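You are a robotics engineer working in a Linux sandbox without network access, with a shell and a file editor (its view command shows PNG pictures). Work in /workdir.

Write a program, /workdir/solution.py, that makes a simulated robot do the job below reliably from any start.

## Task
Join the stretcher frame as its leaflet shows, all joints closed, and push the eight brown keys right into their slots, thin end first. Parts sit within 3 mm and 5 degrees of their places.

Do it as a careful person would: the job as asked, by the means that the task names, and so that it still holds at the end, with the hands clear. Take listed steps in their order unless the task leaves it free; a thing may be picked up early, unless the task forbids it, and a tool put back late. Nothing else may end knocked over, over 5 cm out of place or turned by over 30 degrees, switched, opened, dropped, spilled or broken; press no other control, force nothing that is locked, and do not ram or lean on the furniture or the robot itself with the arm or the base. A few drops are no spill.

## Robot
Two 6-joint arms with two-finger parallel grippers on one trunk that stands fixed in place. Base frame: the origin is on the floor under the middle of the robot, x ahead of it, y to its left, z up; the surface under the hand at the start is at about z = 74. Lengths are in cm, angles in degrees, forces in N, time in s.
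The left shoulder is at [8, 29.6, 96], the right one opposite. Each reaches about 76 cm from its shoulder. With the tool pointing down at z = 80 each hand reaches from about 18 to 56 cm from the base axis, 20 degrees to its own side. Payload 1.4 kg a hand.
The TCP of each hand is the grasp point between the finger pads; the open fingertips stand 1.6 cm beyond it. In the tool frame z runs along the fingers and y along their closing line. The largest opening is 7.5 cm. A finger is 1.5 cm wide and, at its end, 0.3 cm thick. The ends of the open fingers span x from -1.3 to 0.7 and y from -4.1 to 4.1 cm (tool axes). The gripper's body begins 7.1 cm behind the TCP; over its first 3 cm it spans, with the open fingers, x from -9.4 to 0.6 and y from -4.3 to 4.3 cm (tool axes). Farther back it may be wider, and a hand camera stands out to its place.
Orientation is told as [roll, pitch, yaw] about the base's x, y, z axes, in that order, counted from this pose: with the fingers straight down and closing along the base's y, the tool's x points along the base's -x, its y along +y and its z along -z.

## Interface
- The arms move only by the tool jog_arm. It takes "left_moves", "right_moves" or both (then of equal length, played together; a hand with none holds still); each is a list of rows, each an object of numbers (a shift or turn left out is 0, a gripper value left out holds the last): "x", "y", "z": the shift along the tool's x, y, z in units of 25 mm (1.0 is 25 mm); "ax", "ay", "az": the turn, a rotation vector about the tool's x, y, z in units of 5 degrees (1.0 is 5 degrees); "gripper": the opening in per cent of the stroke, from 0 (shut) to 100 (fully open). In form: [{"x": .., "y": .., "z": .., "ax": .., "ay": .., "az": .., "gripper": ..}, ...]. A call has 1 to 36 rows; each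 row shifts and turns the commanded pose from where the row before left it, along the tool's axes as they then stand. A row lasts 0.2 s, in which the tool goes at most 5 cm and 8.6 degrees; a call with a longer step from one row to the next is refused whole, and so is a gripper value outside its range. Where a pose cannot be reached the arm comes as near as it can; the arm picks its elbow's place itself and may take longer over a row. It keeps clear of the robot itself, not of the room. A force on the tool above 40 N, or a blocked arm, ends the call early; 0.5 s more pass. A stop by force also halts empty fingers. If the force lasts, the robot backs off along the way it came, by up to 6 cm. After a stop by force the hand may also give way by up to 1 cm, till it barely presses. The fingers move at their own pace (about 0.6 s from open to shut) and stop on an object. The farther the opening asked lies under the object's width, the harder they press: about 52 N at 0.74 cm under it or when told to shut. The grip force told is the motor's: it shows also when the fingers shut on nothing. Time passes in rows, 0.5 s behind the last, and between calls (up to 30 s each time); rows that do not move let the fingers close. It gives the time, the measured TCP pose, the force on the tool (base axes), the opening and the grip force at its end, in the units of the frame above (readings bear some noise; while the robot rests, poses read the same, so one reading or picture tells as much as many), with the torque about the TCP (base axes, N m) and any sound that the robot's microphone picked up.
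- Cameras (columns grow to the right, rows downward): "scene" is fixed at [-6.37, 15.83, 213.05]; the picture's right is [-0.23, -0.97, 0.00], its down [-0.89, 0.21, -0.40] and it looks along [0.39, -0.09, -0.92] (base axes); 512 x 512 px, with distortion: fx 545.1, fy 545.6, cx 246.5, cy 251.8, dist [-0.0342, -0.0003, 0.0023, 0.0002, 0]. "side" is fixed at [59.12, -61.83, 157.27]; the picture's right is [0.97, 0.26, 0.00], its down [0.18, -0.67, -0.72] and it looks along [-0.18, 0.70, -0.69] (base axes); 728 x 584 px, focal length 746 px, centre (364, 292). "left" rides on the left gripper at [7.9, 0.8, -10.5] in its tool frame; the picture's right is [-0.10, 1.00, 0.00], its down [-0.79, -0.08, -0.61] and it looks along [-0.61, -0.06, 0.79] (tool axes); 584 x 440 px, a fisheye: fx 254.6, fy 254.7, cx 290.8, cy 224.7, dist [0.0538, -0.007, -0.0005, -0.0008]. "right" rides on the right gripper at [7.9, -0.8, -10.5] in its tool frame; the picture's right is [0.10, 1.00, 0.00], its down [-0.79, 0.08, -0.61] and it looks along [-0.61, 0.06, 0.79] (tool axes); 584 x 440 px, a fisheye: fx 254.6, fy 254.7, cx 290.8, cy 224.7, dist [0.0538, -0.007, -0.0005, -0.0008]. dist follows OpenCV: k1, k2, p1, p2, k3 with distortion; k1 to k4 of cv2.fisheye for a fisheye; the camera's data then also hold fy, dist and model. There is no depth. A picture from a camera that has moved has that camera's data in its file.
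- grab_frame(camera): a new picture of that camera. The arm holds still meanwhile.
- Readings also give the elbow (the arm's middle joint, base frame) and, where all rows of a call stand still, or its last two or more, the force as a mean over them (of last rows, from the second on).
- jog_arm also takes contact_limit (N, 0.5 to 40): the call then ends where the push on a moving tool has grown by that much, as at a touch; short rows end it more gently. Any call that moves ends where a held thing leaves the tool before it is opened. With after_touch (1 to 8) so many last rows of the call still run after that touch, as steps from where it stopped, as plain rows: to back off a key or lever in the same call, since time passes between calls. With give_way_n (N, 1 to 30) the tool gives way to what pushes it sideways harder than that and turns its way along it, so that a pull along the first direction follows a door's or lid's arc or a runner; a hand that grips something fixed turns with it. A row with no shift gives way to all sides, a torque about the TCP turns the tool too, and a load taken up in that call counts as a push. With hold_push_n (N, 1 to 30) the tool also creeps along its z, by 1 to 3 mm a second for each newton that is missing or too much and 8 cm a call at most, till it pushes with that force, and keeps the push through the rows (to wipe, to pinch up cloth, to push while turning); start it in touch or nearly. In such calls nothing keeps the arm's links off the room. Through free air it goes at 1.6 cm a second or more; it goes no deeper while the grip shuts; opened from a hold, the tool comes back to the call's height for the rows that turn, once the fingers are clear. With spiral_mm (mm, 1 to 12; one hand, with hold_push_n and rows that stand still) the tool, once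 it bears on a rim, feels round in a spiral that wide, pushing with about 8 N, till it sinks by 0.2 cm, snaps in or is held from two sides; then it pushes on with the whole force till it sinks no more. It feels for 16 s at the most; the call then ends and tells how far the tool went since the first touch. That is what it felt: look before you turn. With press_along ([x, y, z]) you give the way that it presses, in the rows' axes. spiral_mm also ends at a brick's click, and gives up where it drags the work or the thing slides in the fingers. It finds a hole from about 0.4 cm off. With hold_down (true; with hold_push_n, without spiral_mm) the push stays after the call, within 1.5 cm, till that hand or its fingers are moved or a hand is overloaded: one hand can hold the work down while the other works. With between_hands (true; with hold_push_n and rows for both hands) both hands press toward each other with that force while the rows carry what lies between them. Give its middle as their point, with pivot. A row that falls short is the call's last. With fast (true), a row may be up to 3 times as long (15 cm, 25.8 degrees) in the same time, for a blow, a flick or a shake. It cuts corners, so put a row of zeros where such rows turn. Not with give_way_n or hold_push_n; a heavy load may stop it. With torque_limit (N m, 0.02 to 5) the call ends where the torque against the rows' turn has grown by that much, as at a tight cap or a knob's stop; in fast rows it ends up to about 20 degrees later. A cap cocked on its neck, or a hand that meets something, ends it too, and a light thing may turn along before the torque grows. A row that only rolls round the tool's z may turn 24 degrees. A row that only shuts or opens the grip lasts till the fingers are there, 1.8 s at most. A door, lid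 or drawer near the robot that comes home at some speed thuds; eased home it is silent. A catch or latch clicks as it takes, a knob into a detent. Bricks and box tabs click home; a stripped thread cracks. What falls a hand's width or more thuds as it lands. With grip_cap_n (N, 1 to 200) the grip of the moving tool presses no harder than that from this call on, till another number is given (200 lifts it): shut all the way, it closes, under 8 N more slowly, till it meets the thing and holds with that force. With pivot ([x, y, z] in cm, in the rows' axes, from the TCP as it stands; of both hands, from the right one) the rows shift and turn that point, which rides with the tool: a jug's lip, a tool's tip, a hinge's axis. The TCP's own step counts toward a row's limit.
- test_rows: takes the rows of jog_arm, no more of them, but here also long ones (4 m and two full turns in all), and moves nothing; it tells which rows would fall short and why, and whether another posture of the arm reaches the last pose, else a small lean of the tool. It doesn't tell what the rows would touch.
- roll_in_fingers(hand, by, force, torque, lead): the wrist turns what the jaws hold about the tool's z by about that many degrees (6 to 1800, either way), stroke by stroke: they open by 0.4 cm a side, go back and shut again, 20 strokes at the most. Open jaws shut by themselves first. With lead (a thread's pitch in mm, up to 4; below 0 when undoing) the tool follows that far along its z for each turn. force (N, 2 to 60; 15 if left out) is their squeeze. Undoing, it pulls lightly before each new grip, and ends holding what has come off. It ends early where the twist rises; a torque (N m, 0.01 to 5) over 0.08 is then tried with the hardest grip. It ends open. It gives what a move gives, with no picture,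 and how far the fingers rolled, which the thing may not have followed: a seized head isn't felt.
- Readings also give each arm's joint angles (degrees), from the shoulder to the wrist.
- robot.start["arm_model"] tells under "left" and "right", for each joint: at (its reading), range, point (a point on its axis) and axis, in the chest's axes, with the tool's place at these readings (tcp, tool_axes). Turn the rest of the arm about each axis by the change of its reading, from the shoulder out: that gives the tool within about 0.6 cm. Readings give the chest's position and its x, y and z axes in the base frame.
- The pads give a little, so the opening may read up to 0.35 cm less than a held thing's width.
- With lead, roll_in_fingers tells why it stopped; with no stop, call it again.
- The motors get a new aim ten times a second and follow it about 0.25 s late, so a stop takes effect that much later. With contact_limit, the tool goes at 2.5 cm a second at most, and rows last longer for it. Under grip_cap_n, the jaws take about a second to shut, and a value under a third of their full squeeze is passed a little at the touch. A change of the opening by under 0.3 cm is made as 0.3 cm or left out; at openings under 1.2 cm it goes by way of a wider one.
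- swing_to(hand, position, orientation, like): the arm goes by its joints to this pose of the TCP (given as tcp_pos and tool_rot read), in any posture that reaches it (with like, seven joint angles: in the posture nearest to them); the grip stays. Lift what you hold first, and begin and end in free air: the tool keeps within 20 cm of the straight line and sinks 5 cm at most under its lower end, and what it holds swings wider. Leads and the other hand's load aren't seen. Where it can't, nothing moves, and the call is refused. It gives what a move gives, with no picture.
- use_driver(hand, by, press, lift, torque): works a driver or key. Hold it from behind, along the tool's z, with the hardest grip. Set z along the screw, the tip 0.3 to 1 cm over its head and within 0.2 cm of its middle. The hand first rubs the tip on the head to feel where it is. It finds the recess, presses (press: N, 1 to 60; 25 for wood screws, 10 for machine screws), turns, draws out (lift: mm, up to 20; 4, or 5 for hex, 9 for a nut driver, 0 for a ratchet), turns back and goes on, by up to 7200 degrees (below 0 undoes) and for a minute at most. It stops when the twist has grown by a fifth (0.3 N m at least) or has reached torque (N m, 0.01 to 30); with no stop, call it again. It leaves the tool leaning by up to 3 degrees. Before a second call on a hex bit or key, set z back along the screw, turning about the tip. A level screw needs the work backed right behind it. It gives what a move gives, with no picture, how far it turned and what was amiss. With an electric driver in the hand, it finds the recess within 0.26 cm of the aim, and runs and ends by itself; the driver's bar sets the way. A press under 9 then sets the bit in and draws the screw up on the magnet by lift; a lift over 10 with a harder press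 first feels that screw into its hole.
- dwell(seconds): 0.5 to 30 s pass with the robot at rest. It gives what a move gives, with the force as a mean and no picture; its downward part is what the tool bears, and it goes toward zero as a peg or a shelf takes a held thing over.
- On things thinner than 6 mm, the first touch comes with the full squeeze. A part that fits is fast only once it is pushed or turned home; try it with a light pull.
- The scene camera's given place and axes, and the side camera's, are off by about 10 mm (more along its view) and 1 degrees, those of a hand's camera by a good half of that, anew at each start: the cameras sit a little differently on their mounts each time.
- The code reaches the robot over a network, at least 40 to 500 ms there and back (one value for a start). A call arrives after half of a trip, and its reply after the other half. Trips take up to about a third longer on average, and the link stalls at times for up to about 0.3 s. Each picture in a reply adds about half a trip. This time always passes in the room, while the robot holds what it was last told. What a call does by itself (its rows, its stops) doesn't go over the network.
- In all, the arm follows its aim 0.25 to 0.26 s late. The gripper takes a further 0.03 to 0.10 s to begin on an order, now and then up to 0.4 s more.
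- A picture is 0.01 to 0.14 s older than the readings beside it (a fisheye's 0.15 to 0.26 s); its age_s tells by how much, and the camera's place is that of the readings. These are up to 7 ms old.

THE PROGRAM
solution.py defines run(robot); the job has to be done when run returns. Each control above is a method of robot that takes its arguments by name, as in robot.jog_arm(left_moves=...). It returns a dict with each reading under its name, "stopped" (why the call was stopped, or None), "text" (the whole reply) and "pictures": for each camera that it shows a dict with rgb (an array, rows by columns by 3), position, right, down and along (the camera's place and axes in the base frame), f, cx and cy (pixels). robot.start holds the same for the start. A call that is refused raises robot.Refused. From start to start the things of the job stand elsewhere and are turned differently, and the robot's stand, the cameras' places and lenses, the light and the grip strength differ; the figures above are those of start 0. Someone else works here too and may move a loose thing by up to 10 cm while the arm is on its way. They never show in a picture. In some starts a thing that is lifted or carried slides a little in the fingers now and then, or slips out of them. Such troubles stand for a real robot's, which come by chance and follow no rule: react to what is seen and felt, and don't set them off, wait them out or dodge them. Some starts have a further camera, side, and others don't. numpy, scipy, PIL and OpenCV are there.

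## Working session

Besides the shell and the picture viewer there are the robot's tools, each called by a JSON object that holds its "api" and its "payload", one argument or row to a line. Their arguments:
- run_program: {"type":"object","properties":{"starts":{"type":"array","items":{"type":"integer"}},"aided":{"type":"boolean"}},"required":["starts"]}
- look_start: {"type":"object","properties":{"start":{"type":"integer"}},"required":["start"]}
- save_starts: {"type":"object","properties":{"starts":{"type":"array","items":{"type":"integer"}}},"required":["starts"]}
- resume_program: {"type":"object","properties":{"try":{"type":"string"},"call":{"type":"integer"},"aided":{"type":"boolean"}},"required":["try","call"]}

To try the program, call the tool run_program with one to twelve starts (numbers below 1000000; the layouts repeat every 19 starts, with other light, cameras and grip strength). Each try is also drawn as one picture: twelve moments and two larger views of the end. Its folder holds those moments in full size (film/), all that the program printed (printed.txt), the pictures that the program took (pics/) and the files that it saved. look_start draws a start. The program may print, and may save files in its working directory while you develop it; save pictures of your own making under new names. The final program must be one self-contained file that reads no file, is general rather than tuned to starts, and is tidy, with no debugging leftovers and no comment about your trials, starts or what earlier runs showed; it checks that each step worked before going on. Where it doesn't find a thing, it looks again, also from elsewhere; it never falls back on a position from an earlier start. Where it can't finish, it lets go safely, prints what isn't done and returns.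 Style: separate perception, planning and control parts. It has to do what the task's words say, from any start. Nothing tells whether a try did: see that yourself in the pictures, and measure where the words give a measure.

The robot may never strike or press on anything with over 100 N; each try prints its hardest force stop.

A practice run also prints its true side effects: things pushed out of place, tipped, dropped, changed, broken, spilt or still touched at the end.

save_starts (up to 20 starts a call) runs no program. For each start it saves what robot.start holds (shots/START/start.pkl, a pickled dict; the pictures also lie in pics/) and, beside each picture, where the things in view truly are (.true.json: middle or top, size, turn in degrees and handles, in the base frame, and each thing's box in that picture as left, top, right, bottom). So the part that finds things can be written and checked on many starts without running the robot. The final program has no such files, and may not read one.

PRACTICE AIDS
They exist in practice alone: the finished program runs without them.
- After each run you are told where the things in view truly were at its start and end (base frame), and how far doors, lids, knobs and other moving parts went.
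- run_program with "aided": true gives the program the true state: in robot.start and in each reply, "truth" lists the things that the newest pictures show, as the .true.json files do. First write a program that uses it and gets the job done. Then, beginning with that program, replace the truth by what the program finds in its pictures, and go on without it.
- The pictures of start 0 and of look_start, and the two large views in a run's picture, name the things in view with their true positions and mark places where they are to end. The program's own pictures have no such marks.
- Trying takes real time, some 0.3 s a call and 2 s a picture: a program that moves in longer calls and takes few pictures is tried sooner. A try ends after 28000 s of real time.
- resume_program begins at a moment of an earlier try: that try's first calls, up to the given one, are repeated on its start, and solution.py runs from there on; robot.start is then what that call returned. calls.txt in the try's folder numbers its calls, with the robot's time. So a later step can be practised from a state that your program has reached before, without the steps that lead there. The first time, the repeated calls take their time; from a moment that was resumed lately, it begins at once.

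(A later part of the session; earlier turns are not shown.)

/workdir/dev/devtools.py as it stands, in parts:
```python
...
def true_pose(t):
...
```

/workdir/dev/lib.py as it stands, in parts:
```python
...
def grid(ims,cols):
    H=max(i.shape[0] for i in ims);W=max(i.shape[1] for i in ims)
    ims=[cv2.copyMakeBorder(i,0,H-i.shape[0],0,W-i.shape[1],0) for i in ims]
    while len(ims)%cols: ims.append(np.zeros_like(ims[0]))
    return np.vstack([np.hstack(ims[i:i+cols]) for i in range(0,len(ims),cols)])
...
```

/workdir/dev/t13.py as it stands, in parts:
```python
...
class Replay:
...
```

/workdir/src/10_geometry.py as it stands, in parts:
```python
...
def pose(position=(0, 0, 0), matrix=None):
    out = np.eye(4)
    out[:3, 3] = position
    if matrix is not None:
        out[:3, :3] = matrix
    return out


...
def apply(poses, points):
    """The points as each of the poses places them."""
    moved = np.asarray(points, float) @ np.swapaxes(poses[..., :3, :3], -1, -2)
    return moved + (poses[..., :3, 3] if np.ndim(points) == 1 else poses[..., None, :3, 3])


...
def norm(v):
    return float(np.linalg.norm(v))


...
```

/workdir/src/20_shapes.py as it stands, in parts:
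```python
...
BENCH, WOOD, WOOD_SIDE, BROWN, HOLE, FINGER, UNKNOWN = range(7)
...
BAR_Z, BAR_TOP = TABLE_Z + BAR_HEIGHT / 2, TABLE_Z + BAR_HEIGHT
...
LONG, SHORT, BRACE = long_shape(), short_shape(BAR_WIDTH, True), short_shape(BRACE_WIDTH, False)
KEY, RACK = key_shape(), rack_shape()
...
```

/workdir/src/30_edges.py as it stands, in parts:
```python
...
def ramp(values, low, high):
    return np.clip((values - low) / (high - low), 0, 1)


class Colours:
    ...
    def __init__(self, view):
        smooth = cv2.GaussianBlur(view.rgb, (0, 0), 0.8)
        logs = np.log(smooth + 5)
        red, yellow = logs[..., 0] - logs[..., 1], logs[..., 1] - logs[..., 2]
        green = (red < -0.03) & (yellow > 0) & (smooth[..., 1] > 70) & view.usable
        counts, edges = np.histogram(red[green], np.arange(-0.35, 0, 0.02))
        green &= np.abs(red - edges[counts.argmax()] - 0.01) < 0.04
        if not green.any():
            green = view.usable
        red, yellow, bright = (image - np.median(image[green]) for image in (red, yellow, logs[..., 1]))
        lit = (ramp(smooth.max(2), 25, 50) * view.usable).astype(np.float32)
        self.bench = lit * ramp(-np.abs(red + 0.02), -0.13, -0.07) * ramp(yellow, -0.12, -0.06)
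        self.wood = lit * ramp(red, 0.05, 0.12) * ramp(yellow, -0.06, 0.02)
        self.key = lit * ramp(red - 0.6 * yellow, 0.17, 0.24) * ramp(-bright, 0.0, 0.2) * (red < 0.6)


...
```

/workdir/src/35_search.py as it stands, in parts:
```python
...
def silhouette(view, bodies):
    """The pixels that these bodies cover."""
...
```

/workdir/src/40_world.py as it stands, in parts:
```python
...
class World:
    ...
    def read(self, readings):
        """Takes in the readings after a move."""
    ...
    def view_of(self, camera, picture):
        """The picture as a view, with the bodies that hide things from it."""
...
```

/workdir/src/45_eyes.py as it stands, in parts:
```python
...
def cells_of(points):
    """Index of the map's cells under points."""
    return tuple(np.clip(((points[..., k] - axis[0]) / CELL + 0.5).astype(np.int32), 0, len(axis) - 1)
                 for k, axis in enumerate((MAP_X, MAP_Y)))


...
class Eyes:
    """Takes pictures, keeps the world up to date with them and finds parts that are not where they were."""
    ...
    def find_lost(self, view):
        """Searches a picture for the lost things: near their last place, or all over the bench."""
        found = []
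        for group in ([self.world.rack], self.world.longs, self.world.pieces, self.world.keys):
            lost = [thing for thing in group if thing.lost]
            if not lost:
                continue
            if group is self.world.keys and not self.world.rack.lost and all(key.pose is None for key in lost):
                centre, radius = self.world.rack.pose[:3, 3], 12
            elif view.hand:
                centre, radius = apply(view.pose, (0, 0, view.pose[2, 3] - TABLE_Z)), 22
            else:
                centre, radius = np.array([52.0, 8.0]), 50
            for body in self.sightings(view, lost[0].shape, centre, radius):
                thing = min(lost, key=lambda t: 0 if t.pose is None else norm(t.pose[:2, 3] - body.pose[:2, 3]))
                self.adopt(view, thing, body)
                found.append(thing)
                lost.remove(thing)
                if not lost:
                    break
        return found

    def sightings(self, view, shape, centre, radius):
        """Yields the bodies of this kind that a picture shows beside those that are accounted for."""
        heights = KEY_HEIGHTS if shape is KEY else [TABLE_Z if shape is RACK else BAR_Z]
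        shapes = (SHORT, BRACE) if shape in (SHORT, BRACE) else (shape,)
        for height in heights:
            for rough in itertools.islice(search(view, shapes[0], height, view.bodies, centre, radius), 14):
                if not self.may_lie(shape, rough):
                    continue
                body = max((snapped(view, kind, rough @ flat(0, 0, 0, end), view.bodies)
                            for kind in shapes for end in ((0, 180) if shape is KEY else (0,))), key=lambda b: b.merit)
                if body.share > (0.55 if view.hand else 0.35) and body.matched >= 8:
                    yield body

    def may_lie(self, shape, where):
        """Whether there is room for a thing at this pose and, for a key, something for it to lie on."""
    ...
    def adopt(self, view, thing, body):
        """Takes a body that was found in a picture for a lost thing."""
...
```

```bash
cd /workdir/dev && cat > t18.py <<'EOF'
from t13 import *
for n in map(int,sys.argv[1:]):
    R=Replay(n);E=Eyes(R);W=E.world
    h,last,r=R.rec[0];W.read(last);v=W.view_of(h,r['pictures'][h])
    T=[true_pose(t) for t in r['truth']];o=f'{n}:'
    for sh,z in((RACK,74),(LONG,BAR_Z),(SHORT,BAR_Z)):
        o+=' | '
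        bs=list(E.sightings(v,sh,np.array([52.,8]),50))
        for b in bs:
            ok=any(k and k!='key' and norm(p[:2,3]-b.pose[:2,3])<5 for k,p in T)
            o+=f"{'' if ok else 'FALSE'+str(b.pose[:2,3].round())}{b.merit:.2f}/{b.share:.2f} "
        for b,t in zip(sorted(bs,key=lambda b:-b.merit),{RACK:[W.rack],LONG:W.longs,SHORT:W.pieces}[sh]): E.adopt(v,t,b)
    print(o)
EOF
python3 t18.py $(seq 19 37)
```

```text
19: | FALSE[ 46. -11.]0.45/0.55  | 0.49/0.65 0.81/0.96  | 0.59/0.72 0.51/0.72 0.60/0.81 FALSE[ 62. -36.]0.31/0.44 
20: | FALSE[ 49. -16.]0.54/0.71  | 0.54/0.64 0.58/0.67  | 0.71/0.92 0.56/0.77 0.72/0.83 FALSE[ 71. -38.]0.34/0.53 
21: | FALSE[ 48. -29.]0.69/0.82 FALSE[ 39. -54.]0.37/0.49  | 0.77/0.99 0.91/1.00  | 0.67/0.80 0.70/1.00 FALSE[35. 61.]0.30/0.52 FALSE[51. 56.]0.27/0.43 FALSE[ 64. -51.]0.30/0.43 
22: | FALSE[ 44. -15.]0.76/0.88  | 0.66/0.83 0.89/1.00  | 0.70/0.96 0.80/0.95 
23: | FALSE[ 48. -14.]0.41/0.66  | 0.79/0.98 0.79/0.85  | 0.69/0.84 0.70/0.86 0.72/0.84 
24: | FALSE[ 50. -24.]0.68/0.87  | 0.89/0.97 0.68/0.80  | 0.88/0.96 0.71/0.99 0.85/0.92 
25: | FALSE[ 47. -15.]0.65/0.80  | 0.60/0.70 0.75/1.00  | 0.69/0.92 0.58/0.77 FALSE[37. 67.]0.37/0.56 
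26: | FALSE[ 45. -15.]0.68/0.84  | 0.66/0.90 0.85/1.00  | 0.67/0.75 0.65/0.89 0.90/0.99 FALSE[ 64. -37.]0.46/0.67 
27: | FALSE[ 49. -26.]0.39/0.73  | 0.45/0.60 0.68/0.75  | 0.67/0.88 0.83/0.95 0.67/0.82 FALSE[ 66. -48.]0.27/0.42 
28: | FALSE[ 41. -19.]0.58/0.82  | 0.57/0.71 0.71/0.78  | 0.75/0.89 0.79/0.97 0.59/0.73 
29: | FALSE[ 44. -16.]0.48/0.64  | 0.59/0.79 0.57/0.70  | 0.74/0.94 0.75/0.93 0.71/0.96 
30: | FALSE[ 53. -19.]0.63/0.77  | 0.58/0.73 0.71/0.80  | 0.80/0.92 0.87/0.97 0.76/0.99 
31: | FALSE[ 49. -16.]0.58/0.83  | 0.61/0.71 0.72/0.80  | 0.73/0.99 0.85/0.99 0.64/0.81 
32: | FALSE[ 49. -27.]0.36/0.56  | 0.51/0.70 0.61/0.74 FALSE[ 65. -62.]0.35/0.47  | 0.67/0.92 0.56/0.86 0.68/0.77 FALSE[ 65. -51.]0.31/0.42 
33: | FALSE[ 48. -23.]0.38/0.47  | 0.48/0.72 0.76/0.95  | 0.58/0.78 0.56/0.83 0.50/0.69 FALSE[ 64. -47.]0.45/0.52 
34: | FALSE[ 46. -15.]0.74/0.89  | 0.48/0.64 0.68/0.80  | 0.58/0.75 0.82/0.97 0.68/0.96 
35: | FALSE[ 51. -36.]0.48/0.75  | 0.56/0.74 0.84/0.97  | 0.63/0.82 0.57/0.77 0.62/0.74 
36: | FALSE[ 48. -23.]0.60/0.78  | 0.51/0.62 0.64/0.73  | 0.75/0.89 0.75/0.88 0.58/0.73 
37: | FALSE[ 50. -36.]0.43/0.66  | 0.60/0.71 0.72/0.78  | 0.61/0.72 0.63/0.75 0.54/0.89 FALSE[41. 52.]0.28/0.39 
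```

```bash
cd /workdir/dev && cat > t19.py <<'EOF'
from t13 import *
ims=[]
for n in map(int,sys.argv[1:]):
    R=Replay(n);E=Eyes(R);W=E.world
    h,last,r=R.rec[0];W.read(last);v=W.view_of(h,r['pictures'][h])
    im=v.rgb[...,::-1].astype(np.uint8).copy();m=silhouette(v,v.covers)>0;im[m]=im[m]*.7+(0,0,70)
    ims+=[im,cv2.cvtColor((v.colours.wood*255).astype(np.uint8),8)]
cv2.imwrite('/workdir/pics/m.jpg',grid(ims[::2]+ims[1::2],3))
EOF
python3 t19.py 21 22 25
```

```text
(no output)
```

View /workdir/pics/m.jpg

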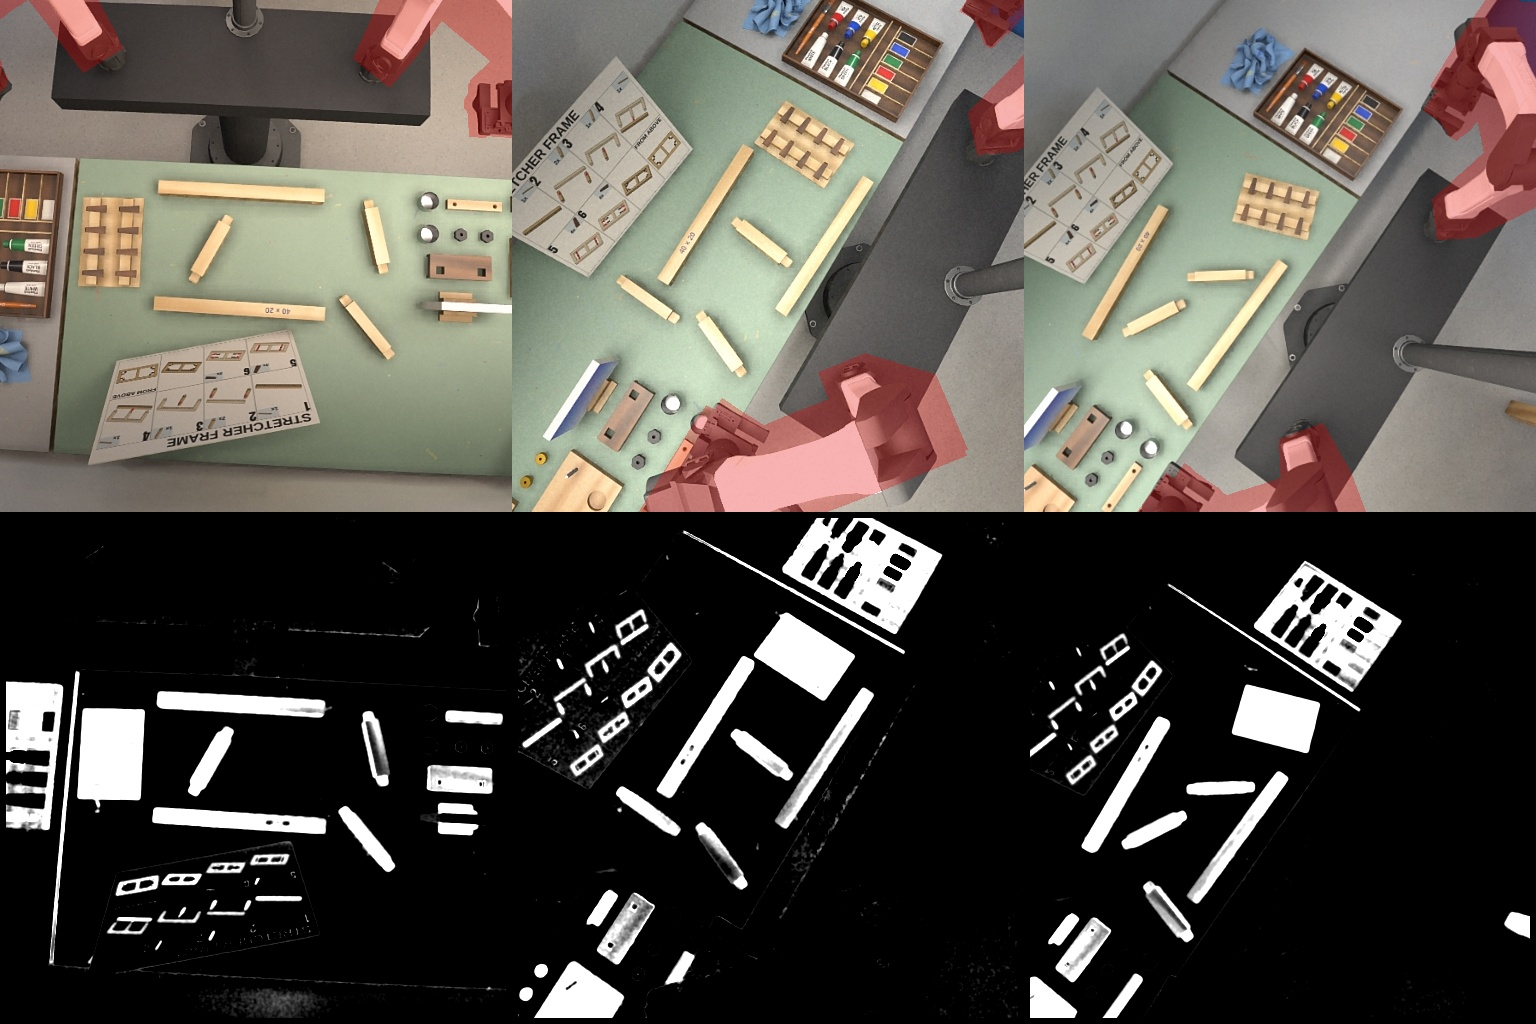

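```bash
cd /workdir && python3 - <<'EOF'
s=open('src/30_edges.py').read()
s=s.replace("self.wood = lit * ramp(red, 0.05, 0.12) * ramp(yellow, -0.06, 0.02)","self.wood = lit * ramp(red, 0.05, 0.12) * ramp(yellow + 0.1 * ramp(bright, 0.1, 0.25), -0.06, 0.02)")
open('src/30_edges.py','w').write(s)
s=open('src/45_eyes.py').read()
s=s.replace('''            for body in self.sightings(view, lost[0].shape, centre, radius):
                thing = min(lost, key=lambda t: 0 if t.pose is None else norm(t.pose[:2, 3] - body.pose[:2, 3]))
                self.adopt(view, thing, body)
                found.append(thing)
                lost.remove(thing)
                if not lost:
                    break
''','''            for body in sorted(self.sightings(view, lost[0].shape, centre, radius), key=lambda b: -b.merit):
                if lost and self.may_lie(body.shape, body.pose):
                    thing = min(lost, key=lambda t: 0 if t.pose is None else norm(t.pose[:2, 3] - body.pose[:2, 3]))
                    self.adopt(view, thing, body)
                    found.append(thing)
                    lost.remove(thing)
''')
s=s.replace("if body.share > (0.55 if view.hand else 0.35) and body.matched >= 8:","if body.merit > (0.5 if view.hand else 0.25 if shape is RACK else 0.4) and body.matched >= 8:")
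open('src/45_eyes.py','w').write(s)
EOF
export OMP_NUM_THREADS=1; (python3 dev/t13.py 19 20 21 22 23 24 25 26 27 28 > /tmp/a.txt 2>&1 & python3 dev/t13.py 29 30 31 32 33 34 35 36 37 > /tmp/b.txt 2>&1; wait); cat /tmp/a.txt /tmp/b.txt | tr -d '()' | sed 's/stamp \[[^]]*\]//g; s/narrow.*|//; s/facing \[[^]]*\]//'
cat >> dev/lib.py <<'EOF'
def load_eyes(n):
    class U(pickle.Unpickler):
        def persistent_load(s,p): return globals()[p]
    return U(open(f'/workdir/recs/eyes{n}.pkl','rb')).load()
def mapim(E,extra=(),sc=1):
    t=E.terrain;im=cv2.cvtColor(np.uint8(255-(t.top-74)*10),8);im[t.bench]=(190,230,190)
    for b,c in [(b,(0,100,200)) for b in E.world.things]+list(extra):
        for blk,m in zip(b.shape.corners,b.shape.material):
            i,j=cells_of(apply(b.pose,blk));cv2.polylines(im,[cv2.convexHull(np.stack([j,i],1))],True,c if m!=HOLE else (0,0,255),1 if m!=HOLE else 2)
    return cv2.resize(np.ascontiguousarray(im[20:340,60:560][::-1,::-1]),None,fx=sc,fy=sc,interpolation=cv2.INTER_AREA)
EOF
cd dev; UPTO=45 python3 -c "
from lib import *
cv2.imwrite('/workdir/pics/m.png',grid([mapim(load_eyes(n),sc=.7) for n in range(19,38)],5))"
```

```text
19: scene found 14 2.1s   14   err [-0.61  0.47  0.23] dev [0.26 0.14 0.47]
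20: scene found 14 1.9s   14   err [ 0.29 -0.22 -0.39] dev [0.2  0.14 0.55]
21: scene found 13 2.0s   14   err [ 0.37  0.47 -0.05] dev [0.12 0.14 0.57]
22: scene found 14 2.1s   14   err [-0.24  0.19  0.17] dev [0.28 0.12 0.39]
23: scene found 14 2.0s   14   err [ 0.16 -1.57 -1.11] dev [0.77 0.28 0.77]
24: scene found 14 2.0s   14   err [-0.18  0.28  0.19] dev [0.31 0.22 0.53]
25: scene found 14 2.0s   14   err [ 0.96 -0.23 -0.91] dev [0.47 0.22 0.78]
26: scene found 14 1.9s   14   err [-0.06  0.06 -0.53] dev [0.23 0.26 0.73]
27: scene found 14 1.8s   14   err [-1.19  1.59  0.09] dev [0.12 0.12 0.53]
28: scene found 14 1.8s   14   err [-0.66  0.3  -0.15] dev [0.2  0.18 0.42]
29: scene found 14 2.2s   14   err [0.3  0.16 0.54] dev [0.16 0.14 0.77]
30: scene found 14 2.1s   14   err [0.77 0.08 0.05] dev [0.09 0.08 0.36]
31: scene found 12 2.0s   14   err [ 0.23 -0.21 -0.22] dev [0.14 0.17 0.51]
32: scene found 14 2.0s   14   err [-0.92 -0.01 -0.06] dev [0.16 0.08 0.69]
33: scene found 14 2.0s   14   err [-0.23 -0.07  0.07] dev [0.39 0.17 0.68]
34: scene found 14 2.0s   14   err [-0.24 -0.45  0.09] dev [0.11 0.2  0.48]
35: scene found 14 1.8s   14   err [-0.6  -0.51  0.32] dev [0.06 0.07 0.91]
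36: scene found 14 1.8s   14   err [ 0.91  0.33 -0.16] dev [0.33 0.14 0.51]
37: scene found 14 1.8s   14   err [ 0.49 -1.1  -0.05] dev [0.31 0.13 0.53]
```

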